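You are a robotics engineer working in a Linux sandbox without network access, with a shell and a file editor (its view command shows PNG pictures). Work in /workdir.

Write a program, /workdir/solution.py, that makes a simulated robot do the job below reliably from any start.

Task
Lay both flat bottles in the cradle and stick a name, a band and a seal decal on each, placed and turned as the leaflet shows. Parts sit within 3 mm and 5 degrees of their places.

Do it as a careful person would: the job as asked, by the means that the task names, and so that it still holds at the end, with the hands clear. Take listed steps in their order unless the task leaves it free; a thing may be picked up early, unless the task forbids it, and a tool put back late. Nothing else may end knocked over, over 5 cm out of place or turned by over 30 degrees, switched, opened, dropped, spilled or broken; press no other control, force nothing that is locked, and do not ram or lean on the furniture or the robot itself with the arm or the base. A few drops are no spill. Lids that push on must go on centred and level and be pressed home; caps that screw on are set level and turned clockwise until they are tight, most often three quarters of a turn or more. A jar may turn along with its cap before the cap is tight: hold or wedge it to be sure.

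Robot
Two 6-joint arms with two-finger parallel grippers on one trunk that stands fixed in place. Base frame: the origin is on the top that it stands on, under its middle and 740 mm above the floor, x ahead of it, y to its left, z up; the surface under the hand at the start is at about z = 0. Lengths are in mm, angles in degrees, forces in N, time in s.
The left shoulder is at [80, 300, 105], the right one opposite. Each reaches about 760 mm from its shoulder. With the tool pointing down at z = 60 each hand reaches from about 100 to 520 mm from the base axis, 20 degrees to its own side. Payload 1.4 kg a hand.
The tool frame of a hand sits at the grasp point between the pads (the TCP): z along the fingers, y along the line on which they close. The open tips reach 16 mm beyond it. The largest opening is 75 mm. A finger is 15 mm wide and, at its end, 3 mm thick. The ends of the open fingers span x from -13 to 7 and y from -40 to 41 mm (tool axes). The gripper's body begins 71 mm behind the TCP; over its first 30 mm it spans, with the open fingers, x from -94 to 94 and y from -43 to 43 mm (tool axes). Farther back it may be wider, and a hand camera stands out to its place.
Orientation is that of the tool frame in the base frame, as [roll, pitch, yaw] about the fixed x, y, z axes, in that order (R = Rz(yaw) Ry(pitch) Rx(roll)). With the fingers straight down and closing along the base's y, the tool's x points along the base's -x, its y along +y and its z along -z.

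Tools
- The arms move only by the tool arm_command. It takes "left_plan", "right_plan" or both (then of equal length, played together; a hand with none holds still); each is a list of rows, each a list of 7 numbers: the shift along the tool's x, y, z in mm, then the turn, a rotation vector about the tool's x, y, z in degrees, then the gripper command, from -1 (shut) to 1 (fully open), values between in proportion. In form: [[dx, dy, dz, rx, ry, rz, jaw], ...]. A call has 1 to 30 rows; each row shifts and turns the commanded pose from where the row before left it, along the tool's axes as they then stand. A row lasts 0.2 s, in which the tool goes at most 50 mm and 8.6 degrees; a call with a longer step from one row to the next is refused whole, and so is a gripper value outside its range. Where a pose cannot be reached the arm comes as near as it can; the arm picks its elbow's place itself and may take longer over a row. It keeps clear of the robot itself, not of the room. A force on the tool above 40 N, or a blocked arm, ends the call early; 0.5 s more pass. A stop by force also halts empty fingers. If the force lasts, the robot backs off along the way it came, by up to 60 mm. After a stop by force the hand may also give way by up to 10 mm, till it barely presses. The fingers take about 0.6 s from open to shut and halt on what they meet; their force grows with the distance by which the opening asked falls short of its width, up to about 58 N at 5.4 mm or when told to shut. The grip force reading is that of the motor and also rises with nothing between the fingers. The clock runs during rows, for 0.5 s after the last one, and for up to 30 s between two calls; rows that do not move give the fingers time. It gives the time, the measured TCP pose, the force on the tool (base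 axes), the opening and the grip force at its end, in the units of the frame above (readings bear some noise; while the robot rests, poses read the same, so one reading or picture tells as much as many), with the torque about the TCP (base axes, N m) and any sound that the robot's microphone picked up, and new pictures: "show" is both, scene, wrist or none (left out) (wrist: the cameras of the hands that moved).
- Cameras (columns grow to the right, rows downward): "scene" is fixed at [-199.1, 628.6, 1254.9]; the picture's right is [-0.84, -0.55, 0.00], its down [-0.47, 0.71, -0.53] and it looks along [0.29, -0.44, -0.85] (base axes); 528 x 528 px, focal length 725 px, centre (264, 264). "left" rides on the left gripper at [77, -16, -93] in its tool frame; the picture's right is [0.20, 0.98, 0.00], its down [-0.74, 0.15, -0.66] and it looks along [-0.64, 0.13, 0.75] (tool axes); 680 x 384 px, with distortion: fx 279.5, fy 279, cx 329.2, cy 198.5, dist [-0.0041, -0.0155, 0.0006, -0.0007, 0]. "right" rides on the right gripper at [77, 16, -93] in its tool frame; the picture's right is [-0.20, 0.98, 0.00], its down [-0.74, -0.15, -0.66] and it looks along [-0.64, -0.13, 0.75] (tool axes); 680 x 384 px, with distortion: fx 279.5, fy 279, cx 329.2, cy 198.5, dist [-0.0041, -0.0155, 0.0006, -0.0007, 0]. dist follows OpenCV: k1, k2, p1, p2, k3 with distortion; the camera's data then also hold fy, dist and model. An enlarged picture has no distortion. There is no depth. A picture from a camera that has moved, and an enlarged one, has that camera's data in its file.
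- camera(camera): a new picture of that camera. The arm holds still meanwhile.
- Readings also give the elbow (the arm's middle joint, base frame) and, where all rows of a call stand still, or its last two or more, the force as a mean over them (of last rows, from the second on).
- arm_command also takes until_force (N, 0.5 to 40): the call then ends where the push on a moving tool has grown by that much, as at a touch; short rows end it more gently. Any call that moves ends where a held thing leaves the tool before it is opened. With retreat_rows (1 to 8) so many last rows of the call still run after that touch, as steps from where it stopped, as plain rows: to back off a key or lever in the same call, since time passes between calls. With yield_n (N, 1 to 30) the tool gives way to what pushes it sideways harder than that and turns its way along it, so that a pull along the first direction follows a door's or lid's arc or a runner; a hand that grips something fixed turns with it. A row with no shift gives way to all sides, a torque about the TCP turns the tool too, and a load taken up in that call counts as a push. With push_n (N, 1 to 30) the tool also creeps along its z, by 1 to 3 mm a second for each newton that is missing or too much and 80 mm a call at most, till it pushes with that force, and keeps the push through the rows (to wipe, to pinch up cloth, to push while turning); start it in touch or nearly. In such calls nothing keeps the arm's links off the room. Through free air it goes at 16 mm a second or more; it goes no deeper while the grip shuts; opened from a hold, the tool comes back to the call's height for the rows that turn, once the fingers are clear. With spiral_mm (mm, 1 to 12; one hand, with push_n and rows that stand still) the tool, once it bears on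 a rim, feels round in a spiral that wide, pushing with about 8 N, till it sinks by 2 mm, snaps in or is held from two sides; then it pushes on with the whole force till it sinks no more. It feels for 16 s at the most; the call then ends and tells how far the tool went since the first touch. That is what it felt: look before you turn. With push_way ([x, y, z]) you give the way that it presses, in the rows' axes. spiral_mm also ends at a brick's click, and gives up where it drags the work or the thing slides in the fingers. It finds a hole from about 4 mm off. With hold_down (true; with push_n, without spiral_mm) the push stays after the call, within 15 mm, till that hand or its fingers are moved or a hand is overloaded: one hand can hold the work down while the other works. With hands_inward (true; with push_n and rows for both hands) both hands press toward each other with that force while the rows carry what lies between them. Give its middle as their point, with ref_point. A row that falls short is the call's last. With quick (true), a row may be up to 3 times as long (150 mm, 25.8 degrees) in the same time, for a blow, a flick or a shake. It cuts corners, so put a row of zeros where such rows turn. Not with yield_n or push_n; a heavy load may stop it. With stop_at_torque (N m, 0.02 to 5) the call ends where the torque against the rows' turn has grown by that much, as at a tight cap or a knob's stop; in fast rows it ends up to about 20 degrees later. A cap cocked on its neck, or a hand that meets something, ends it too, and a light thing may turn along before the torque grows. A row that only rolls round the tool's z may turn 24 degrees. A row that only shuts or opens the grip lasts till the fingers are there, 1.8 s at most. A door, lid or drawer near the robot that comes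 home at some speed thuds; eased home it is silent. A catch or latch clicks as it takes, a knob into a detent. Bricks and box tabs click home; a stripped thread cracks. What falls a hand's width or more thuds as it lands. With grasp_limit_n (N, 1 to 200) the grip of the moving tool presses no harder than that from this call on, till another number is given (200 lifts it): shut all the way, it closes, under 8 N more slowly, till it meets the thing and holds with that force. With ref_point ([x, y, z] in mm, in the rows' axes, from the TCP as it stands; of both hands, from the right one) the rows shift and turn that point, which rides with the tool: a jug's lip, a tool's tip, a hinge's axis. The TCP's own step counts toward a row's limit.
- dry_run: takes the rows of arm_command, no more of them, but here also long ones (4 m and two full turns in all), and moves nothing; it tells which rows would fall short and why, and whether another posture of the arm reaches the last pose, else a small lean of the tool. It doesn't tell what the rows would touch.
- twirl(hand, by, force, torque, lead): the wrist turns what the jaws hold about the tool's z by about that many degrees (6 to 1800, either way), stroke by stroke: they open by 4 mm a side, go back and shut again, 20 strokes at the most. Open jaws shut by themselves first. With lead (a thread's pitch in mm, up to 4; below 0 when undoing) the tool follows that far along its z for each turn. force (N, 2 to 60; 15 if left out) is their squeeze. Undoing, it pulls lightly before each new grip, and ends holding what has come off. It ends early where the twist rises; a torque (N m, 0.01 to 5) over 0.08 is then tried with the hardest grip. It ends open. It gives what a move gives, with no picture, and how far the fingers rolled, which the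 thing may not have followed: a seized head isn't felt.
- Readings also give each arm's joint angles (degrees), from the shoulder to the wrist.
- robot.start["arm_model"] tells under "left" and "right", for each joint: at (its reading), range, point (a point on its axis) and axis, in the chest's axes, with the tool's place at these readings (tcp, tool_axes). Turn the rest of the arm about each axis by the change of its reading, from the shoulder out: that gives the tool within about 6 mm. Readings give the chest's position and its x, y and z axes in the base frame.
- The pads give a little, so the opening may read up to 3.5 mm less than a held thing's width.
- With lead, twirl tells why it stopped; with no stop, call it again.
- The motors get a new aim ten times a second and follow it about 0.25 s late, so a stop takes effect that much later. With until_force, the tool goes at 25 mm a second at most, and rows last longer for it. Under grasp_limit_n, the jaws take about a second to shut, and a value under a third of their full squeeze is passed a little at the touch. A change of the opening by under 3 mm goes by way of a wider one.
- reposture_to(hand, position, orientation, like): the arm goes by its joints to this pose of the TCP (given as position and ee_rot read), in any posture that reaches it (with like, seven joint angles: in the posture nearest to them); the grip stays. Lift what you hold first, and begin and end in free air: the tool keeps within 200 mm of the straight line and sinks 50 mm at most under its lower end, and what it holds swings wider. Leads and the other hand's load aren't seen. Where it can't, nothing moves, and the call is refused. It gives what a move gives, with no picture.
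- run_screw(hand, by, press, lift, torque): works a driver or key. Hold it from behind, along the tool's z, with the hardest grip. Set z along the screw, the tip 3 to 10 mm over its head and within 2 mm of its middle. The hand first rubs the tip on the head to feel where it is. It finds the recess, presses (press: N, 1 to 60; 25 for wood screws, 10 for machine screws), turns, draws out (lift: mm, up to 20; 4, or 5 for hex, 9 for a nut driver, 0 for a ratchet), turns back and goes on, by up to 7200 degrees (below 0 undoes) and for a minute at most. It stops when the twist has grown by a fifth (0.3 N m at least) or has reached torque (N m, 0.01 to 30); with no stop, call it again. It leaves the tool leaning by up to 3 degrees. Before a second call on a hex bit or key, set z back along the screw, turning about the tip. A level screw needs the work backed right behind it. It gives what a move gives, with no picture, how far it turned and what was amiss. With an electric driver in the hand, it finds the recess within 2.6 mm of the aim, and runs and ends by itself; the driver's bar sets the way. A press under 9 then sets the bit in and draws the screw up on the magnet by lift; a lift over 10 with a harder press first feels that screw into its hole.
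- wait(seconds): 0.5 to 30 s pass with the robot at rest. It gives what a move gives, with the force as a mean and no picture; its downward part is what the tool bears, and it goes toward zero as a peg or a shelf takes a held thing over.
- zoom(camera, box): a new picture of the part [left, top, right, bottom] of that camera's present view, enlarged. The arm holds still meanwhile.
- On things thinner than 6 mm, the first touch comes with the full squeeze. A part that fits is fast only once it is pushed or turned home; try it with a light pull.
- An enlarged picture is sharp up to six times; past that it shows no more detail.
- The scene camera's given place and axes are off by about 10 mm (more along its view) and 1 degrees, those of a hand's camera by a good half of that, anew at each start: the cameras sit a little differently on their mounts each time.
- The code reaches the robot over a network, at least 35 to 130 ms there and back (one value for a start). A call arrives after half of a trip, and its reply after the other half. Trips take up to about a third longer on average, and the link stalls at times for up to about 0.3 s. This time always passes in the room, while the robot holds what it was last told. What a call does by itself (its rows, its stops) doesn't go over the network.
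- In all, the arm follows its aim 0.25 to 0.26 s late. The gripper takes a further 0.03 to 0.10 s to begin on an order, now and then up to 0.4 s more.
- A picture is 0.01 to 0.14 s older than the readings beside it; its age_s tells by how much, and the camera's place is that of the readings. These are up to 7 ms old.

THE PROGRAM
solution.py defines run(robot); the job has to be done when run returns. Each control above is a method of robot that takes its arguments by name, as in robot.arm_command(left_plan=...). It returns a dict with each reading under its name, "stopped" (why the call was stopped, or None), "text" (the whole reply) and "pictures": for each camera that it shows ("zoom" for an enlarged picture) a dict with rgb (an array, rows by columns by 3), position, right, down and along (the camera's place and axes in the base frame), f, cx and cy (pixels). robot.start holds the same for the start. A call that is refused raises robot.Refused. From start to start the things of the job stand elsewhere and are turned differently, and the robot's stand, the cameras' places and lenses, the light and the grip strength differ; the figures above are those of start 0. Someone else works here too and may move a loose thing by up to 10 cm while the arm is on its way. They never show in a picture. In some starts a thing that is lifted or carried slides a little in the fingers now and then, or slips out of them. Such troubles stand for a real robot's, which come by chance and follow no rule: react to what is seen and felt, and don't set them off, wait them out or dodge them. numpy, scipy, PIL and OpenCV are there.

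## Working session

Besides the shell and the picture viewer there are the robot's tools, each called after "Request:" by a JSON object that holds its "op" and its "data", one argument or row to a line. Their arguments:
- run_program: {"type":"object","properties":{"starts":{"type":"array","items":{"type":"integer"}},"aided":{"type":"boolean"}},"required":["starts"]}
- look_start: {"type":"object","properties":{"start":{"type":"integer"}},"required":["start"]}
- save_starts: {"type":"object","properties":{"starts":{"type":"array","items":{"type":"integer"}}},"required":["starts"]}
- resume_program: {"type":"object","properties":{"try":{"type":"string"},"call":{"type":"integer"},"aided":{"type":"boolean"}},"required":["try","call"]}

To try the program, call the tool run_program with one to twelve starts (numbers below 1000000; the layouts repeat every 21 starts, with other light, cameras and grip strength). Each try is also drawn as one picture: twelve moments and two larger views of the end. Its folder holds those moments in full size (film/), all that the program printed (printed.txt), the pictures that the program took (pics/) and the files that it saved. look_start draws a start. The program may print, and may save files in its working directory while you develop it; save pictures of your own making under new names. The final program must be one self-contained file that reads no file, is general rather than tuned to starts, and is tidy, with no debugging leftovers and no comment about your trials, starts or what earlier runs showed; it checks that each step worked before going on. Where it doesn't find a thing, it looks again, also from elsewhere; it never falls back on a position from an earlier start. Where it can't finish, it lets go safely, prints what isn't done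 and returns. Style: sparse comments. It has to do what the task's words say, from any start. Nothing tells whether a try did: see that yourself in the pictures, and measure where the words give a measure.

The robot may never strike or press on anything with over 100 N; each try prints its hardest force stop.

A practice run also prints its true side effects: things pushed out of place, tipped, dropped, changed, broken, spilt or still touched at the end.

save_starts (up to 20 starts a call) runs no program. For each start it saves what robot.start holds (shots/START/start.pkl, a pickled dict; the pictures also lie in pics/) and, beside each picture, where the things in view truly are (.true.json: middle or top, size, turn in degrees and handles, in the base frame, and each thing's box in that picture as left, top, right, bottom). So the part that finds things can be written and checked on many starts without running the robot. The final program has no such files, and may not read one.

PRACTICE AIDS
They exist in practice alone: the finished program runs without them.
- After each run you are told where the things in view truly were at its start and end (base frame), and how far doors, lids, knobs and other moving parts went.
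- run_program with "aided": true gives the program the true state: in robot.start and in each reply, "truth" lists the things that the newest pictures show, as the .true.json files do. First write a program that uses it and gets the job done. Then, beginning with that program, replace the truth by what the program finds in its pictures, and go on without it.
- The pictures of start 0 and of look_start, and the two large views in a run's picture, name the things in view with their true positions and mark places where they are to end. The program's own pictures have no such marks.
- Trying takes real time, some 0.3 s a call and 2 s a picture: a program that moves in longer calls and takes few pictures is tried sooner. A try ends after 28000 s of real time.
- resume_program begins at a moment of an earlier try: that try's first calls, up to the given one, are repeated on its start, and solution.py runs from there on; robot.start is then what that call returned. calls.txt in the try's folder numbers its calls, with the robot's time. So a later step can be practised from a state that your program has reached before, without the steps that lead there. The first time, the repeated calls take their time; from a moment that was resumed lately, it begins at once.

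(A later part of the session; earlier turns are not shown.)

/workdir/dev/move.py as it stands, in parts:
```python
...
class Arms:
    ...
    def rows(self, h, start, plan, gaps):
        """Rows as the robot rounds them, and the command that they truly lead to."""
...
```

Request:
{"op": "run_program", "data": {
  "starts": [0,1,2,4,5,6,10,12,13,14,17,19],
  "aided": true
}}

```text
start 0: the program ran to its end; ended at 238 s after 149 calls; force stops 0; side effects: none; picture: runs/115_start0/film.png
truly, at the start (base frame, mm): flat red bottle middle [265.0, 335.0, 17.0], turned -60.0 degrees; band decal middle [239.0, 124.0, 75.0], turned 30.0 degrees; name decal middle [265.0, 91.0, 75.0], turned -60.0 degrees; blue seal decal middle [282.0, 49.0, 75.0], turned 30.0 degrees; flat red bottle middle [325.0, -428.0, 17.0], turned -90.0 degrees; band decal middle [217.0, -252.0, 75.0], turned -13.0 degrees; name decal middle [213.0, -293.0, 75.0], turned -103.0 degrees; green seal decal middle [197.0, -335.0, 75.0], turned -13.0 degrees; decal feeder middle [244.0, -303.0, 38.0], turned -103.0 degrees; decal squeegee middle [315.0, -60.0, 30.0], turned -90.0 degrees; leaflet middle [511.0, -38.0, 133.0], turned -97.0 degrees; decal feeder middle [294.0, 105.0, 38.0], turned -60.0 degrees; name decal carton middle [560.0, -390.0, 35.0], turned -87.0 degrees; seal decal carton middle [550.0, -565.0, 35.0], turned -95.0 degrees
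truly, at the end (base frame, mm): flat red bottle middle [265.0, 335.0, 17.0], turned -60.0 degrees; band decal middle [236.0, 120.0, 77.0], turned 29.0 degrees; name decal middle [268.0, 92.0, 75.0], turned -60.0 degrees; blue seal decal middle [286.0, 50.0, 75.0], turned 30.0 degrees; flat red bottle middle [325.0, -428.0, 17.0], turned -90.0 degrees; band decal middle [217.0, -252.0, 75.0], turned -13.0 degrees; name decal middle [213.0, -293.0, 75.0], turned -103.0 degrees; green seal decal middle [197.0, -335.0, 75.0], turned -13.0 degrees; decal feeder middle [244.0, -303.0, 38.0], turned -103.0 degrees; decal squeegee middle [315.0, -60.0, 30.0], turned -90.0 degrees; name decal carton middle [560.0, -390.0, 35.0], turned -87.0 degrees; leaflet middle [511.0, -38.0, 133.0], turned -97.0 degrees; seal decal carton middle [550.0, -565.0, 35.0], turned -95.0 degrees

start 1: the program ran to its end; ended at 385 s after 241 calls; force stops 0; side effects: none; picture: runs/115_start1/film.png
truly, at the start (base frame, mm): flat red bottle middle [241.0, 342.0, 17.0], turned -62.0 degrees; band decal middle [232.0, 172.0, 75.0], turned 37.0 degrees; name decal middle [261.0, 143.0, 75.0], turned -53.0 degrees; blue seal decal middle [283.0, 103.0, 75.0], turned 37.0 degrees; flat red bottle middle [241.0, -416.0, 17.0], turned -57.0 degrees; name decal middle [287.0, -233.0, 75.0], turned -104.0 degrees; green seal decal middle [270.0, -275.0, 75.0], turned -14.0 degrees; decal feeder middle [318.0, -244.0, 38.0], turned -104.0 degrees; decal feeder middle [289.0, 160.0, 38.0], turned -53.0 degrees; name decal carton middle [560.0, -340.0, 35.0], turned -87.0 degrees; leaflet middle [496.0, 77.0, 133.0], turned -97.0 degrees; seal decal carton middle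 [550.0, -515.0, 35.0], turned -95.0 degrees; decal squeegee middle [315.0, -10.0, 30.0], turned -90.0 degrees
truly, at the end (base frame, mm): flat red bottle middle [241.0, 342.0, 17.0], turned -62.0 degrees; band decal middle [245.0, 181.0, 89.0], turned -143.0 degrees; name decal middle [290.0, 108.0, 77.0], turned -6.0 degrees; blue seal decal middle [280.0, 102.0, 78.0], turned 35.0 degrees; flat red bottle middle [241.0, -416.0, 17.0], turned -57.0 degrees; band decal middle [291.0, -191.0, 75.0], turned -14.0 degrees; name decal middle [286.0, -233.0, 77.0], turned -105.0 degrees; green seal decal middle [272.0, -275.0, 78.0], turned -16.0 degrees; decal feeder middle [318.0, -244.0, 38.0], turned -104.0 degrees; decal squeegee middle [315.0, -10.0, 30.0], turned -90.0 degrees; name decal carton middle [560.0, -340.0, 35.0], turned -87.0 degrees; seal decal carton middle [550.0, -515.0, 35.0], turned -95.0 degrees; decal feeder middle [288.0, 159.0, 38.0], turned -53.0 degrees; leaflet middle [496.0, 77.0, 133.0], turned -97.0 degrees
('band', 'left') the decal doesn't come off

start 2: the program ran to its end; ended at 165 s after 93 calls; force stops 0; side effects: none; picture: runs/115_start2/film.png
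truly, at the start (base frame, mm): flat red bottle middle [293.0, 352.0, 17.0], turned -77.0 degrees; band decal middle [187.0, 242.0, 75.0], turned -37.0 degrees; name decal middle [167.0, 205.0, 75.0], turned -127.0 degrees; blue seal decal middle [135.0, 173.0, 75.0], turned -37.0 degrees; flat red bottle middle [167.0, -470.0, 17.0], turned -74.0 degrees; band decal middle [208.0, -270.0, 75.0], turned 14.0 degrees; name decal middle [224.0, -308.0, 75.0], turned -76.0 degrees; green seal decal middle [229.0, -353.0, 75.0], turned 14.0 degrees; decal feeder middle [256.0, -303.0, 38.0], turned -76.0 degrees; name decal carton middle [560.0, -390.0, 35.0], turned -87.0 degrees; decal feeder middle [191.0, 183.0, 38.0], turned -127.0 degrees; leaflet middle [488.0, -57.0, 133.0], turned -86.0 degrees; seal decal carton middle [550.0, -565.0, 35.0], turned -95.0 degrees
truly, at the end (base frame, mm): flat red bottle middle [293.0, 352.0, 17.0], turned -77.0 degrees; band decal middle [187.0, 242.0, 75.0], turned -37.0 degrees; name decal middle [167.0, 205.0, 75.0], turned -127.0 degrees; blue seal decal middle [135.0, 173.0, 75.0], turned -37.0 degrees; flat red bottle middle [167.0, -470.0, 17.0], turned -74.0 degrees; band decal middle [208.0, -270.0, 75.0], turned 14.0 degrees; name decal middle [224.0, -308.0, 75.0], turned -76.0 degrees; green seal decal middle [229.0, -353.0, 75.0], turned 14.0 degrees; decal feeder middle [256.0, -303.0, 38.0], turned -76.0 degrees; decal squeegee middle [315.0, -60.0, 30.0], turned -90.0 degrees; name decal carton middle [560.0, -390.0, 35.0], turned -87.0 degrees; leaflet middle [488.0, -57.0, 133.0], turned -86.0 degrees; seal decal carton middle [550.0, -565.0, 35.0], turned -95.0 degrees; decal feeder middle [191.0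, 183.0, 38.0], turned -127.0 degrees

start 4: the program ran to its end; ended at 291 s after 177 calls; force stops 0; side effects: none; picture: runs/115_start4/film.png
truly, at the start (base frame, mm): flat red bottle middle [314.0, 345.0, 17.0], turned -78.0 degrees; band decal middle [194.0, 223.0, 75.0], turned -4.0 degrees; name decal middle [197.0, 182.0, 75.0], turned -94.0 degrees; blue seal decal middle [187.0, 138.0, 75.0], turned -4.0 degrees; flat red bottle middle [270.0, -455.0, 17.0], turned -71.0 degrees; band decal middle [266.0, -183.0, 75.0], turned -7.0 degrees; name decal middle [267.0, -225.0, 75.0], turned -97.0 degrees; green seal decal middle [255.0, -269.0, 75.0], turned -7.0 degrees; decal feeder middle [299.0, -232.0, 38.0], turned -97.0 degrees; name decal carton middle [560.0, -390.0, 35.0], turned -87.0 degrees; decal feeder middle [229.0, 176.0, 38.0], turned -94.0 degrees; leaflet middle [512.0, -58.0, 133.0], turned -87.0 degrees; decal squeegee middle [315.0, -60.0, 30.0], turned -90.0 degrees; seal decal carton middle [550.0, -565.0, 35.0], turned -95.0 degrees
truly, at the end (base frame, mm): flat red bottle middle [314.0, 345.0, 17.0], turned -78.0 degrees; band decal middle [194.0, 223.0, 75.0], turned -4.0 degrees; name decal middle [197.0, 182.0, 75.0], turned -94.0 degrees; blue seal decal middle [188.0, 137.0, 79.0], turned -5.0 degrees; flat red bottle middle [270.0, -455.0, 17.0], turned -71.0 degrees; band decal middle [267.0, -183.0, 78.0], turned -8.0 degrees; name decal middle [265.0, -224.0, 77.0], turned -97.0 degrees; green seal decal middle [259.0, -271.0, 78.0], turned -14.0 degrees; decal feeder middle [298.0, -232.0, 38.0], turned -97.0 degrees; decal squeegee middle [315.0, -60.0, 30.0], turned -90.0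 degrees; leaflet middle [512.0, -58.0, 133.0], turned -87.0 degrees; name decal carton middle [560.0, -390.0, 35.0], turned -87.0 degrees; decal feeder middle [229.0, 176.0, 38.0], turned -94.0 degrees

start 5: the program ran to its end; ended at 265 s after 148 calls; force stops 0; side effects: none; picture: runs/115_start5/film.png
truly, at the start (base frame, mm): flat red bottle middle [250.0, 411.0, 17.0], turned -102.0 degrees; band decal middle [253.0, 213.0, 75.0], turned 6.0 degrees; name decal middle [263.0, 173.0, 75.0], turned -84.0 degrees; blue seal decal middle [262.0, 128.0, 75.0], turned 6.0 degrees; flat red bottle middle [214.0, -400.0, 17.0], turned -76.0 degrees; band decal middle [170.0, -208.0, 75.0], turned 3.0 degrees; name decal middle [178.0, -248.0, 75.0], turned -87.0 degrees; decal feeder middle [296.0, 174.0, 38.0], turned -84.0 degrees; name decal carton middle [560.0, -340.0, 35.0], turned -87.0 degrees; decal feeder middle [211.0, -250.0, 38.0], turned -87.0 degrees; leaflet middle [508.0, 80.0, 133.0], turned -96.0 degrees; seal decal carton middle [550.0, -515.0, 35.0], turned -95.0 degrees; decal squeegee middle [315.0, -10.0, 30.0], turned -90.0 degrees
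truly, at the end (base frame, mm): flat red bottle middle [250.0, 411.0, 17.0], turned -102.0 degrees; name decal middle [263.0, 174.0, 77.0], turned -83.0 degrees; blue seal decal middle [263.0, 129.0, 75.0], turned 9.0 degrees; flat red bottle middle [214.0, -400.0, 17.0], turned -76.0 degrees; band decal middle [170.0, -208.0, 75.0], turned 3.0 degrees; name decal middle [178.0, -248.0, 75.0], turned -87.0 degrees; green seal decal middle [175.0, -293.0, 75.0], turned 3.0 degrees; decal feeder middle [211.0, -250.0, 38.0], turned -87.0 degrees; decal squeegee middle [315.0, -10.0, 30.0], turned -90.0 degrees; name decal carton middle [560.0, -340.0, 35.0], turned -87.0 degrees; seal decal carton middle [550.0, -515.0, 35.0], turned -95.0 degrees; leaflet middle [508.0, 80.0, 133.0], turned -96.0 degrees

start 6: the program ran to its end; ended at 275 s after 167 calls; force stops 0; side effects: none; picture: runs/115_start6/film.png
truly, at the start (base frame, mm): flat red bottle middle [137.0, 461.0, 17.0], turned -76.0 degrees; band decal middle [273.0, 319.0, 75.0], turned -16.0 degrees; name decal middle [267.0, 278.0, 75.0], turned -106.0 degrees; blue seal decal middle [249.0, 236.0, 75.0], turned -16.0 degrees; flat red bottle middle [302.0, -356.0, 17.0], turned -75.0 degrees; band decal middle [211.0, -155.0, 75.0], turned 5.0 degrees; name decal middle [221.0, -196.0, 75.0], turned -85.0 degrees; green seal decal middle [219.0, -241.0, 75.0], turned 5.0 degrees; decal feeder middle [297.0, 266.0, 38.0], turned -106.0 degrees; name decal carton middle [560.0, -290.0, 35.0], turned -87.0 degrees; leaflet middle [504.0, 72.0, 133.0], turned -85.0 degrees; decal feeder middle [253.0, -196.0, 38.0], turned -85.0 degrees; decal squeegee middle [315.0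, 40.0, 30.0], turned -90.0 degrees; seal decal carton middle [550.0, -465.0, 35.0], turned -95.0 degrees
truly, at the end (base frame, mm): flat red bottle middle [137.0, 461.0, 17.0], turned -76.0 degrees; name decal middle [287.0, 314.0, 75.0], turned -106.0 degrees; blue seal decal middle [243.0, 235.0, 76.0], turned -29.0 degrees; flat red bottle middle [302.0, -356.0, 17.0], turned -75.0 degrees; band decal middle [211.0, -155.0, 75.0], turned 5.0 degrees; name decal middle [221.0, -196.0, 75.0], turned -85.0 degrees; green seal decal middle [219.0, -241.0, 75.0], turned 5.0 degrees; decal feeder middle [253.0, -196.0, 38.0], turned -85.0 degrees; decal squeegee middle [315.0, 40.0, 30.0], turned -90.0 degrees; name decal carton middle [560.0, -290.0, 35.0], turned -87.0 degrees; leaflet middle [504.0, 72.0, 133.0], turned -85.0 degrees; seal decal carton middle [550.0, -465.0, 35.0], turned -95.0 degrees; orange roller middle [295.0, -868.0, 20.0], turned 0.0 degrees; heel stop middle [165.0, -855.0, 39.0], turned -94.0 degrees

start 10: the program ran to its end; ended at 242 s after 137 calls; force stops 0; side effects: none; picture: runs/115_start10/film.png
truly, at the start (base frame, mm): flat red bottle middle [255.0, 325.0, 17.0], turned -91.0 degrees; band decal middle [210.0, 227.0, 75.0], turned -18.0 degrees; name decal middle [203.0, 186.0, 75.0], turned -108.0 degrees; blue seal decal middle [183.0, 145.0, 75.0], turned -18.0 degrees; flat red bottle middle [272.0, -406.0, 17.0], turned -106.0 degrees; band decal middle [260.0, -179.0, 75.0], turned -7.0 degrees; name decal middle [261.0, -220.0, 75.0], turned -97.0 degrees; green seal decal middle [250.0, -264.0, 75.0], turned -7.0 degrees; decal feeder middle [293.0, -227.0, 38.0], turned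 -97.0 degrees; name decal carton middle [560.0, -390.0, 35.0], turned -87.0 degrees; decal feeder middle [233.0, 173.0, 38.0], turned -108.0 degrees; leaflet middle [492.0, -56.0, 133.0], turned -87.0 degrees; decal squeegee middle [315.0, -60.0, 30.0], turned -90.0 degrees; seal decal carton middle [550.0, -565.0, 35.0], turned -95.0 degrees
truly, at the end (base frame, mm): flat red bottle middle [255.0, 325.0, 17.0], turned -91.0 degrees; name decal middle [203.0, 186.0, 75.0], turned -108.0 degrees; blue seal decal middle [183.0, 145.0, 75.0], turned -18.0 degrees; flat red bottle middle [272.0, -406.0, 17.0], turned -106.0 degrees; band decal middle [260.0, -178.0, 76.0], turned -7.0 degrees; name decal middle [256.0, -221.0, 76.0], turned -98.0 degrees; green seal decal middle [250.0, -264.0, 75.0], turned -7.0 degrees; decal feeder middle [293.0, -227.0, 38.0], turned -97.0 degrees; decal squeegee middle [315.0, -60.0, 30.0], turned -90.0 degrees; leaflet middle [492.0, -56.0, 133.0], turned -87.0 degrees; name decal carton middle [560.0, -390.0, 35.0], turned -87.0 degrees; decal feeder middle [233.0, 173.0, 38.0], turned -108.0 degrees
('seal', 'right') the feeder isn't where it was

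start 12: the program ran to its end; ended at 427 s after 245 calls; force stops 0; side effects: none; picture: runs/115_start12/film.png
truly, at the start (base frame, mm): flat red bottle middle [271.0, 341.0, 17.0], turned -68.0 degrees; band decal middle [255.0, 206.0, 75.0], turned 18.0 degrees; name decal middle [273.0, 169.0, 75.0], turned -72.0 degrees; blue seal decal middle [282.0, 124.0, 75.0], turned 18.0 degrees; flat red bottle middle [115.0, -485.0, 17.0], turned -79.0 degrees; band decal middle [268.0, -185.0, 75.0], turned 9.0 degrees; name decal middle [281.0, -224.0, 75.0], turned -81.0 degrees; green seal decal middle [282.0, -270.0, 75.0], turned 9.0 degrees; decal feeder middle [313.0, -222.0, 38.0], turned -81.0 degrees; decal feeder middle [305.0, 176.0, 38.0], turned -72.0 degrees; name decal carton middle [560.0, -390.0, 35.0], turned -87.0 degrees; decal squeegee middle [315.0, -60.0, 30.0], turned -90.0 degrees; leaflet middle [530.0, -24.0, 133.0], turned -89.0 degrees; seal decal carton middle [550.0, -565.0, 35.0], turned -95.0 degrees
truly, at the end (base frame, mm): flat red bottle middle [271.0, 341.0, 17.0], turned -68.0 degrees; flat red bottle middle [115.0, -485.0, 17.0], turned -79.0 degrees; band decal middle [269.0, -186.0, 77.0], turned 10.0 degrees; name decal middle [277.0, -225.0, 77.0], turned -81.0 degrees; green seal decal middle [284.0, -270.0, 79.0], turned 10.0 degrees; decal feeder middle [313.0, -222.0, 38.0], turned -81.0 degrees; decal squeegee middle [315.0, -60.0, 30.0], turned -90.0 degrees; name decal carton middle [560.0, -390.0, 35.0], turned -87.0 degrees; leaflet middle [530.0, -24.0, 133.0], turned -89.0 degrees; seal decal carton middle [550.0, -565.0, 35.0], turned -95.0 degrees; decal feeder middle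 [305.0, 176.0, 38.0], turned -72.0 degrees

start 13: the program ran to its end; ended at 397 s after 227 calls; force stops 0; side effects: none; picture: runs/115_start13/film.png
truly, at the start (base frame, mm): flat red bottle middle [129.0, 470.0, 17.0], turned -106.0 degrees; band decal middle [215.0, 257.0, 75.0], turned 32.0 degrees; name decal middle [242.0, 226.0, 75.0], turned -58.0 degrees; blue seal decal middle [261.0, 185.0, 75.0], turned 32.0 degrees; flat red bottle middle [279.0, -267.0, 17.0], turned -83.0 degrees; band decal middle [294.0, -77.0, 75.0], turned -12.0 degrees; name decal middle [291.0, -118.0, 75.0], turned -102.0 degrees; green seal decal middle [276.0, -161.0, 75.0], turned -12.0 degrees; decal feeder middle [271.0, 241.0, 38.0], turned -58.0 degrees; name decal carton middle [560.0, -290.0, 35.0], turned -87.0 degrees; decal feeder middle [323.0, -128.0, 38.0], turned -102.0 degrees; leaflet middle [513.0, 109.0, 133.0], turned -91.0 degrees; seal decal carton middle [550.0, -465.0, 35.0], turned -95.0 degrees; decal squeegee middle [315.0, 40.0, 30.0], turned -90.0 degrees
truly, at the end (base frame, mm): flat red bottle middle [129.0, 470.0, 17.0], turned -106.0 degrees; band decal middle [215.0, 258.0, 75.0], turned 32.0 degrees; name decal middle [246.0, 226.0, 77.0], turned -58.0 degrees; blue seal decal middle [261.0, 185.0, 78.0], turned 33.0 degrees; flat red bottle middle [279.0, -267.0, 17.0], turned -83.0 degrees; band decal middle [295.0, -77.0, 78.0], turned -13.0 degrees; name decal middle [292.0, -119.0, 77.0], turned -102.0 degrees; green seal decal middle [275.0, -161.0, 78.0], turned -14.0 degrees; decal feeder middle [323.0, -128.0, 38.0], turned -102.0 degrees; decal squeegee middle [315.0, 40.0, 30.0],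 turned -90.0 degrees; name decal carton middle [560.0, -290.0, 35.0], turned -87.0 degrees; decal feeder middle [271.0, 241.0, 38.0], turned -58.0 degrees; leaflet middle [513.0, 109.0, 133.0], turned -91.0 degrees; seal decal carton middle [550.0, -465.0, 35.0], turned -95.0 degrees

start 14: the program ran to its end; ended at 352 s after 196 calls; force stops 0; side effects: dc band is still touched; dc band does not stay where it was left; picture: runs/115_start14/film.png
truly, at the start (base frame, mm): flat red bottle middle [120.0, 464.0, 17.0], turned -109.0 degrees; band decal middle [297.0, 292.0, 75.0], turned -1.0 degrees; name decal middle [302.0, 251.0, 75.0], turned -91.0 degrees; blue seal decal middle [295.0, 206.0, 75.0], turned -1.0 degrees; flat red bottle middle [324.0, -354.0, 17.0], turned -92.0 degrees; band decal middle [209.0, -145.0, 75.0], turned -13.0 degrees; name decal middle [206.0, -186.0, 75.0], turned -103.0 degrees; green seal decal middle [190.0, -229.0, 75.0], turned -13.0 degrees; decal feeder middle [334.0, 247.0, 38.0], turned -91.0 degrees; name decal carton middle [560.0, -290.0, 35.0], turned -87.0 degrees; decal feeder middle [237.0, -196.0, 38.0], turned -103.0 degrees; seal decal carton middle [550.0, -465.0, 35.0], turned -95.0 degrees; leaflet middle [507.0, 36.0, 133.0], turned -89.0 degrees; decal squeegee middle [315.0, 40.0, 30.0], turned -90.0 degrees
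truly, at the end (base frame, mm): flat red bottle middle [120.0, 464.0, 17.0], turned -109.0 degrees; band decal middle [287.0, 292.0, 78.0], turned 0.0 degrees; name decal middle [285.0, 287.0, 1.0], turned 180.0 degrees; blue seal decal middle [294.0, 205.0, 78.0], turned -2.0 degrees; flat red bottle middle [324.0, -354.0, 17.0], turned -92.0 degrees; band decal middle [282.0, -174.0, 185.0], turned 135.0 degrees; name decal middle [206.0, -186.0, 75.0], turned -103.0 degrees; green seal decal middle [190.0, -229.0, 75.0], turned -13.0 degrees; decal feeder middle [237.0, -196.0, 38.0], turned -103.0 degrees; decal squeegee middle [315.0, 40.0, 30.0], turned -90.0 degrees; leaflet middle [507.0, 36.0, 133.0], turned -89.0 degrees; name decal carton middle [560.0, -290.0, 35.0], turned -87.0 degrees; decal feeder middle [334.0, 247.0, 38.0], turned -91.0 degrees; seal decal carton middle [550.0, -465.0, 35.0], turned -95.0 degrees

start 17: the program ran to its end; ended at 101 s after 53 calls; force stops 0; side effects: none; picture: runs/115_start17/film.png
truly, at the start (base frame, mm): flat red bottle middle [248.0, 346.0, 17.0], turned -73.0 degrees; band decal middle [265.0, 222.0, 75.0], turned 4.0 degrees; name decal middle [274.0, 182.0, 75.0], turned -86.0 degrees; blue seal decal middle [271.0, 136.0, 75.0], turned 4.0 degrees; flat red bottle middle [232.0, -425.0, 17.0], turned -119.0 degrees; band decal middle [258.0, -171.0, 75.0], turned -16.0 degrees; name decal middle [252.0, -213.0, 75.0], turned -106.0 degrees; green seal decal middle [234.0, -254.0, 75.0], turned -16.0 degrees; decal feeder middle [283.0, -224.0, 38.0], turned -106.0 degrees; decal feeder middle [307.0, 181.0, 38.0], turned -86.0 degrees; name decal carton middle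 [560.0, -390.0, 35.0], turned -87.0 degrees; decal squeegee middle [315.0, -60.0, 30.0], turned -90.0 degrees; leaflet middle [525.0, 30.0, 133.0], turned -92.0 degrees; seal decal carton middle [550.0, -565.0, 35.0], turned -95.0 degrees
truly, at the end (base frame, mm): flat red bottle middle [248.0, 346.0, 17.0], turned -73.0 degrees; band decal middle [265.0, 222.0, 75.0], turned 4.0 degrees; name decal middle [274.0, 182.0, 75.0], turned -86.0 degrees; blue seal decal middle [271.0, 136.0, 75.0], turned 4.0 degrees; flat red bottle middle [232.0, -425.0, 17.0], turned -119.0 degrees; band decal middle [258.0, -171.0, 75.0], turned -16.0 degrees; name decal middle [252.0, -213.0, 75.0], turned -106.0 degrees; green seal decal middle [234.0, -254.0, 75.0], turned -16.0 degrees; decal feeder middle [283.0, -224.0, 38.0], turned -106.0 degrees; decal squeegee middle [315.0, -60.0, 30.0], turned -90.0 degrees; name decal carton middle [560.0, -390.0, 35.0], turned -87.0 degrees; leaflet middle [525.0, 30.0, 133.0], turned -92.0 degrees; decal feeder middle [307.0, 181.0, 38.0], turned -86.0 degrees
EXC Trouble("the right feeder can't be made out") [('run', 2543), ('run0', 2524), ('learn', 1977), ('locate', 1519)]

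start 19: the program ran to its end; ended at 241 s after 148 calls; force stops 0; side effects: none; picture: runs/115_start19/film.png
truly, at the start (base frame, mm): flat red bottle middle [229.0, 364.0, 17.0], turned -82.0 degrees; band decal middle [244.0, 223.0, 75.0], turned 30.0 degrees; name decal middle [270.0, 191.0, 75.0], turned -60.0 degrees; blue seal decal middle [288.0, 149.0, 75.0], turned 30.0 degrees; flat red bottle middle [302.0, -304.0, 17.0], turned -94.0 degrees; band decal middle [133.0, -131.0, 75.0], turned 28.0 degrees; name decal middle [158.0, -164.0, 75.0], turned -62.0 degrees; green seal decal middle [174.0, -206.0, 75.0], turned 28.0 degrees; decal feeder middle [300.0, 204.0, 38.0], turned -60.0 degrees; name decal carton middle [560.0, -290.0, 35.0], turned -87.0 degrees; leaflet middle [516.0, 125.0, 133.0], turned -91.0 degrees; seal decal carton middle [550.0, -465.0, 35.0], turned -95.0 degrees; decal feeder middle [188.0, -151.0, 38.0], turned -62.0 degrees; decal squeegee middle [315.0, 40.0, 30.0], turned -90.0 degrees
truly, at the end (base frame, mm): flat red bottle middle [229.0, 364.0, 17.0], turned -82.0 degrees; band decal middle [250.0, 225.0, 78.0], turned 30.0 degrees; name decal middle [270.0, 193.0, 76.0], turned -61.0 degrees; blue seal decal middle [288.0, 153.0, 78.0], turned 41.0 degrees; flat red bottle middle [302.0, -304.0, 17.0], turned -94.0 degrees; band decal middle [133.0, -131.0, 75.0], turned 28.0 degrees; name decal middle [158.0, -164.0, 75.0], turned -62.0 degrees; green seal decal middle [174.0, -206.0, 75.0], turned 28.0 degrees; decal feeder middle [188.0, -151.0, 38.0], turned -62.0 degrees; decal squeegee middle [315.0, 40.0, 30.0], turned -90.0 degrees; name decal carton middle [560.0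, -290.0, 35.0], turned -87.0 degrees; decal feeder middle [300.0, 204.0, 38.0], turned -60.0 degrees; seal decal carton middle [550.0, -465.0, 35.0], turned -95.0 degrees; leaflet middle [516.0, 125.0, 133.0], turned -91.0 degrees; orange roller middle [295.0, -868.0, 20.0], turned 0.0 degrees; heel stop middle [165.0, -855.0, 39.0], turned -94.0 degrees
```

```bash
cd /workdir; cat > tmp/q13.py <<'E'
import glob,sys,math,numpy as np
L={'name':60,'band':44,'seal':38}; rows=[]
for f in sorted(sum([glob.glob('runs/%s*/picks.txt'%r) for r in sys.argv[1:]],[])):
    for l in open(f):
        kind,p,D,A,rec=eval(l.replace('np.int64',''))
        if not rec: continue
        R={r[0]:r[1:] for r in rec}; pit=math.radians(p[3]); u=np.array([math.cos(pit),-math.sin(pit)])
        s=' '.join('%s %3.0f %2.0f %2d [%.2f %4.1f %4.1f]'%(t[0],R[t][0],R[t][2],R[t][3],R[t][7],R[t][8],R[t][11]) for t in ('under','ready','shut') if t in R)
        b=None
        if 'peeled' in R:
            r=R['peeled']; c=np.array([r[0]+L[kind]/2-L[kind]/3,r[2]]); b=L[kind]/2-(c-(r[4],r[6]))@u
            s+=' bite %.1f tilt %d y %.1f'%(b,r[3],r[1]-r[5])
        sh=R.get('shut'); d=sh and sh[4]*math.sin(pit)+sh[6]*math.cos(pit)
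        rows.append((kind,p[3],D,A,f[14:16].strip('/'),p[0][0],p[2],s,'d %.1f'%d if sh else ''))
for r in sorted(rows): print(*r)
E
python tmp/q13.py 115 | sed 's/\.0 / /'; grep " fit\|detect" runs/115_start17/log.txt | sed "s/('\([a-z]*\)', '\(.\)[a-z]*')/\1-\2/g" | tail -24 | cut -c1-170
```

```text
band 40 7 1.2 1 r 0 u   0  0  0 [0.63  0.9 -0.2] r   1  2  4 [0.58  3.6  1.4] s   5  5  5 [0.52  4.6  1.3] bite 6.8 tilt 59 y -0.3 d 3.5
band 40 7 1.2 4 r 0 u   0  0  0 [0.67  2.5 -0.2] r   0  2  1 [0.67  1.8 -0.3] s   1  5  1 [0.70  2.3 -0.1] bite 9.1 tilt 41 y -0.1 d 1.2
band 40 7 3.5 12 l 15 u   0  0  0 [0.56  1.6 -0.0] r   1  4  0 [0.66  0.5  0.1] s   4  7 13 [0.51  3.2  3.1] bite 7.8 tilt 41 y -0.3 d 4.4
band 40 7 3.5 13 r 0 u   0  0  0 [0.65  1.5 -0.1] r   1  4  0 [0.79  0.8 -0.0] s   3  6  6 [0.68  2.0  1.4] bite 6.9 tilt 40 y 0.0 d 1.9
band 40 7 3.5 14 l 0 u   0  0  0 [0.19  0.0  0.0] r   1  4  0 [0.38 -0.5 -0.0] s   4  7 15 [0.14  0.0  0.0] bite 7.2 tilt 40 y -1.2 d 4.1
band 40 9 1.2 0 l 0 u   0  0  0 [0.62  1.6 -0.1] r   0  2  0 [0.66  1.6 -0.0] s   2  6  4 [0.67  2.3  0.7] bite 8.6 tilt 40 y -1.2 d 1.9
band 40 9 1.2 1 r 0 u   0  0  0 [0.64  0.9 -0.1] r   0  2 13 [0.50  3.5 -0.0] s   3  6  4 [0.68  3.7  0.6] bite 9.3 tilt 40 y -0.8 d 2.3
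band 40 9 1.2 12 r 15 u   0  0  0 [0.75  0.7  0.2] r   1  3  0 [0.80  2.5 -0.1] s   4  5  1 [0.80  4.7 -0.3] bite 8.6 tilt 40 y 0.0 d 1.8
band 40 9 3.5 10 r 0 u   0  0  0 [0.62 -0.2  0.2] r   1  4  0 [0.72  0.7  0.1] s   4  7 12 [0.62  2.6  3.0] bite 9.3 tilt 40 y 0.9 d 3.8
band 50 7 1.2 14 r 0 u   0  0  0 [0.72  0.2 -0.1] r   1  4  0 [0.71  0.9 -0.2] s   3  6  2 [0.75  1.5  0.4] bite 8.6 tilt 50 y 1.0 d 1.1
band 50 7 1.2 19 r 15 u   0  0  0 [0.65  3.3 -0.3] r   1  4  0 [0.71  1.3 -0.1] s   4  7  5 [0.71  2.4  1.0] bite 8.9 tilt 51 y 0.0 d 1.9
band 50 9 1.2 6 l 0 u   4 -1  0 [0.25  0.0  0.0] r  13  0  2 [0.22  0.0  0.0] s  13  0  2 [0.19  0.0  0.0] bite -23.0 tilt 2 y 0.5 d 1.1
band 50 9 3.5 5 l 0 u   0  0  0 [0.65  0.8 -0.2] r   4  6 14 [0.37  6.9  0.9] s   6  7  9 [0.79  4.5  2.1] bite 9.8 tilt 50 y -0.1 d 4.4
name 40 7 1.2 1 r 15 u   0  0  0 [0.85  1.0 -0.1] r   0  4  0 [0.80  3.7 -0.3] s   4  7  2 [0.89  4.9  0.2] bite 5.6 tilt 42 y -2.6 d 2.6
name 40 7 1.2 19 l 0 u   0  0  0 [0.81  1.2 -0.0] r   1  5  0 [0.85  1.6 -0.1] s   2  7  1 [0.80  1.8  0.1] bite 7.8 tilt 42 y -0.2 d 2.0
name 40 7 3.5 0 r 0 u   0  0  0 [0.80  2.7 -0.1] r   4  5 10 [0.26  5.3  0.3] s   8  8  8 [0.58  5.7  0.3] bite 6.1 tilt 42 y 0.0 d 5.7
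name 40 9 1.2 12 r 0 u   0  0  0 [0.84 -0.9  0.5] r   1  4  0 [0.88  0.4  0.1] s   3  7  4 [0.88  1.9  1.4] bite 9.5 tilt 41 y -0.2 d 1.9
name 40 9 1.2 14 l 0 u   0  0  0 [0.85 -0.5  0.0] r   1  5  0 [0.86 -1.8  0.3] s   2  7  2 [0.83 -1.6  0.7] bite 11.1 tilt 42 y 1.0 d -0.2
name 40 9 3.5 5 l 15 u   0  0  0 [0.80 -0.1  0.2] r   2  6  0 [0.65  0.2 -0.1] s   5  8  8 [0.76  2.4  3.1] bite 8.7 tilt 42 y 0.1 d 3.7
name 50 7 1.2 1 l 0 u   0  0  0 [0.84  0.8 -0.1] r   1  6  0 [0.78  0.7 -0.3] s   4  9  1 [0.79  3.6 -0.3] bite 7.9 tilt 52 y -1.3 d 2.0
name 50 7 1.2 4 r 0 u   0  0  0 [0.85  0.4  0.1] r   1  6  0 [0.82  0.8 -0.1] s   4  8  2 [0.82  1.6  0.3] bite 8.4 tilt 52 y 0.5 d 1.4
name 50 7 3.5 12 l 0 u   0  0  0 [0.86  0.8  0.0] r   5  7 12 [0.22  0.0  0.0] s   8  9  5 [0.84  4.9  1.8] bite 6.1 tilt 51 y 0.3 d 4.5
name 50 7 3.5 13 r 0 u   0  0  0 [0.89  1.0  0.0] r   3  7  0 [0.91  2.1 -0.3] s   4  9  3 [0.88  1.6  0.9] bite 6.7 tilt 52 y -1.3 d 1.8
name 50 9 1.2 13 r 15 u   0  0  0 [0.81  2.9 -0.3] r   7  4  7 [0.33 -5.7  0.4] s  11  8  2 [0.89  9.4  0.2] bite 7.2 tilt 51 y -1.8 d 6.5
name 50 9 3.5 10 r 0 u   0  0  0 [0.62  0.4  0.2] r   3  8  0 [0.78  1.3 -0.2] s   4  8  0 [0.81  2.0 -0.2] bite 8.4 tilt 51 y 0.2 d 1.4
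name 50 9 3.5 6 l 0 u   0  0  0 [0.84  0.3 -0.1] r   3  8  4 [0.83  1.6  1.3] s   4  9  4 [0.89  0.8  1.3] bite 10.8 tilt 51 y 0.2 d 1.8
seal 40 7 1.2 12 l 0 u   0  0  0 [0.62  2.5 -0.0] r   0  1  0 [0.72  3.0 -0.1] s   1  4 11 [0.47  5.0 -0.3] bite 7.0 tilt 40 y -0.4 d 0.1
seal 40 7 3.5 14 l 0 u   0  0  0 [0.61  1.2 -0.1] r   0  3  0 [0.77  1.5 -0.2] s   2  5  5 [0.62  1.7  0.8] bite 7.8 tilt 40 y -2.4 d 1.5
seal 40 7 3.5 5 l 0 u   0  0  0 [0.62  0.2 -0.1] r   1  3  0 [0.78  0.6 -0.2] s   4  5  7 [0.71  2.9  2.4] bite 6.1 tilt 41 y 0.1 d 2.9
seal 40 9 3.5 0 r 0 u   0  0  0 [0.59  0.8  0.0] r   1  3 10 [0.78  1.4  2.6] s   6  5  0 [0.64  6.8 -0.3] bite 7.5 tilt 41 y -0.1 d 3.1
seal 40 9 3.5 6 l 0 u   0  0  0 [0.52  0.6  0.3] r   0  4  0 [0.73 -1.0  0.4] s   2  7 17 [0.45  1.4  3.9] bite 12.3 tilt 41 y 0.1 d 3.6
seal 50 7 1.2 13 l 0 u   0  0  0 [0.68  1.8 -0.3] r   0  2  0 [0.67  1.7 -0.1] s   1  6  2 [0.72  1.6  0.2] bite 6.0 tilt 50 y -1.4 d 1.0
seal 50 7 1.2 19 l 0 u   0  0  0 [0.64  1.1 -0.1] r   0  2  0 [0.70  0.9 -0.1] s   4  5  1 [0.73  3.3 -0.0] bite 6.3 tilt 51 y 0.1 d 2.0
seal 50 7 3.5 1 l 0 u   0  0  0 [0.29  1.2 -0.2] r   0  4  0 [0.42 -1.2  1.5] s   4  9 39 [0.36  3.0  0.8] bite 7.7 tilt 50 y -0.1 d 8.9
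seal 50 7 3.5 12 r 0 u   0  0  0 [0.77  0.5 -0.1] r   1  5 17 [0.68  0.5  3.9] s   3  8 20 [0.73  1.5  4.4] bite 11.4 tilt 50 y 0.3 d 4.4
seal 50 7 3.5 13 r 0 u   0  0  0 [0.64  0.3 -0.0] r   1  5  0 [0.79  0.3 -0.1] s   5  6  9 [0.52  3.2 -0.1] bite 6.4 tilt 50 y -1.0 d 3.6
seal 50 7 3.5 2 r -15 u   0  0  0 [0.78  0.0 -0.1] r   1  4  0 [0.82  0.1 -0.2] s   4  6  5 [0.86  1.6  0.9] bite 7.5 tilt 51 y -1.0 d 1.8
seal 50 7 3.5 4 l 15 u   0  0  0 [0.53  0.1 -0.3] r   2  5  0 [0.71 -0.2  0.2] s   6  8 19 [0.57  3.1  4.7] bite 7.0 tilt 51 y 0.8 d 5.2
seal 50 9 3.5 1 r 0 u   0  0  0 [0.60  1.1 -0.0] r   4  5 16 [0.41  5.0  1.1] s   5  7 14 [0.67  3.5  2.8] bite 8.9 tilt 50 y 0.8 d 4.1
seal 50 9 3.5 4 r 0 u   0  0  0 [0.56  0.5 -0.1] r   5  5 17 [0.52  8.3  0.3] s   7  7  7 [0.65  7.5  1.8] bite 8.5 tilt 50 y -2.6 d 4.8
34   fit {('cradle',): [76, 82, 0.86], feeder-l: [185, 213, 0.77], bottle-l: [48, 52, 0.77]} 3.4
35   fit {feeder-l: [371, 425, 0.8]} 4.5
37   fit {('cradle',): [23, 23, 1.0], feeder-l: [172, 202, 0.77], bottle-l: [23, 23, 1.0]} 1.0
38   fit {feeder-l: [289, 387, 0.52]} 1.6
40   fit {('cradle',): [56, 80, 0.68], feeder-l: [189, 230, 0.8], bottle-l: [5, 22, 0.23]} 3.6
40   fit {('cradle',): [56, 80, 0.68], feeder-l: [190, 230, 0.81]} 3.6
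41   fit {feeder-l: [424, 462, 0.83]} 5.1
44   fit {('cradle',): [102, 146, 0.27], feeder-r: [225, 263, 0.82], bottle-r: [34, 52, 0.18]} 7.6
44   fit {('cradle',): [102, 145, 0.3], feeder-r: [225, 263, 0.82]} 7.5
45   fit {feeder-r: [368, 424, 0.81]} 2.0
47   fit {('cradle',): [184, 309, 0.13], feeder-r: [96, 203, 0.06]} 7.8
47   fit {('cradle',): [184, 306, 0.14]} 4.7
47   detect feeder-r [ 279. -222.  -15.] 0.0 178 200 0.79 [ 280.75 -222.53  -15.93]
49   fit {('cradle',): [46, 253, 0.12], feeder-r: [92, 229, 0.06], bottle-r: [62, 83, 0.71]} 8.3
49   fit {('cradle',): [36, 254, 0.15], bottle-r: [60, 83, 0.68]} 4.8
49   fit {bottle-r: [58, 83, 0.65]} 1.3
49   detect feeder-r [ 288. -225.  -15.] 0.0 158 210 0.57 [ 287.76 -224.23  -16.61]
51   fit {('cradle',): [33, 177, 0.16], feeder-r: [4, 235, 0.02], bottle-r: [2, 35, 0.14]} 2.2
51   fit {('cradle',): [45, 176, 0.25], bottle-r: [2, 35, 0.14]} 3.2
51   fit {('cradle',): [41, 176, 0.24]} 3.4
51   detect feeder-r [ 279. -231.  -15.] 0.0 84 240 0.29 [ 282.13 -229.21  -14.63]
53   fit {('cradle',): [39, 264, 0.04], bottle-r: [41, 59, 0.21]} 2.1
53   fit {bottle-r: [41, 59, 0.21]} 0.8
53   detect feeder-r [ 285. -222.  -15.] 0.0 154 162 0.9 [ 282.88 -223.31  -17.17]
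```

```bash
cd /workdir; wc -l dev/*.py; cat go.sh; cat mk.sh; cat tmp/whole.py; ls runs | tail -20
```

```text
    90 dev/arm0.py
   220 dev/belief.py
   125 dev/bottles.py
    46 dev/cam.py
   375 dev/decals.py
   121 dev/devtools.py
   100 dev/edge.py
   139 dev/eyes.py
   292 dev/feeders.py
   110 dev/kin.py
    19 dev/layouts.py
     6 dev/load.py
   204 dev/move.py
   263 dev/plan.py
    72 dev/prints.py
   246 dev/rig1.py
   139 dev/room.py
   124 dev/scout.py
   119 dev/things.py
  2810 total
cd /workdir; sed 's/^def run(/def run0(/' tmp/exp0.py | cat tmp/common.py - > tmp/exp.py
cat >> tmp/exp.py <<'F'
def run(robot):
    import traceback
    try: run0(robot)
    except Exception as e:
        print('EXC',repr(e)[:200],[(f.name,f.lineno) for f in traceback.extract_tb(e.__traceback__)][-4:])
F
sh mk.sh; python -c "import solution"
cd /workdir; for f in kin room cam edge things prints belief move eyes plan scout bottles feeders decals $EXTRA devtools; do cat dev/$f.py; done > solution.py; cat tmp/exp.py >> solution.py; python -m pyflakes solution.py 2>/dev/null | head
def run(robot):
    J=Labeller(Counter(robot))
    finish_job(J)
    r=J.robot.camera(camera='scene')
    print('calls',J.robot.n,[(k[0]+s[0],*(relative(J,(k,s)) or (0,0))[:2]) for k in DECALS for s in SIDE] if J.robot.truth else '')
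108_start96
108_start97
109_start95
110_start95
111_start95
112_start95
113_start95
114_start95
115_start0
115_start1
115_start10
115_start12
115_start13
115_start14
115_start17
115_start19
115_start2
115_start4
115_start5
115_start6
```

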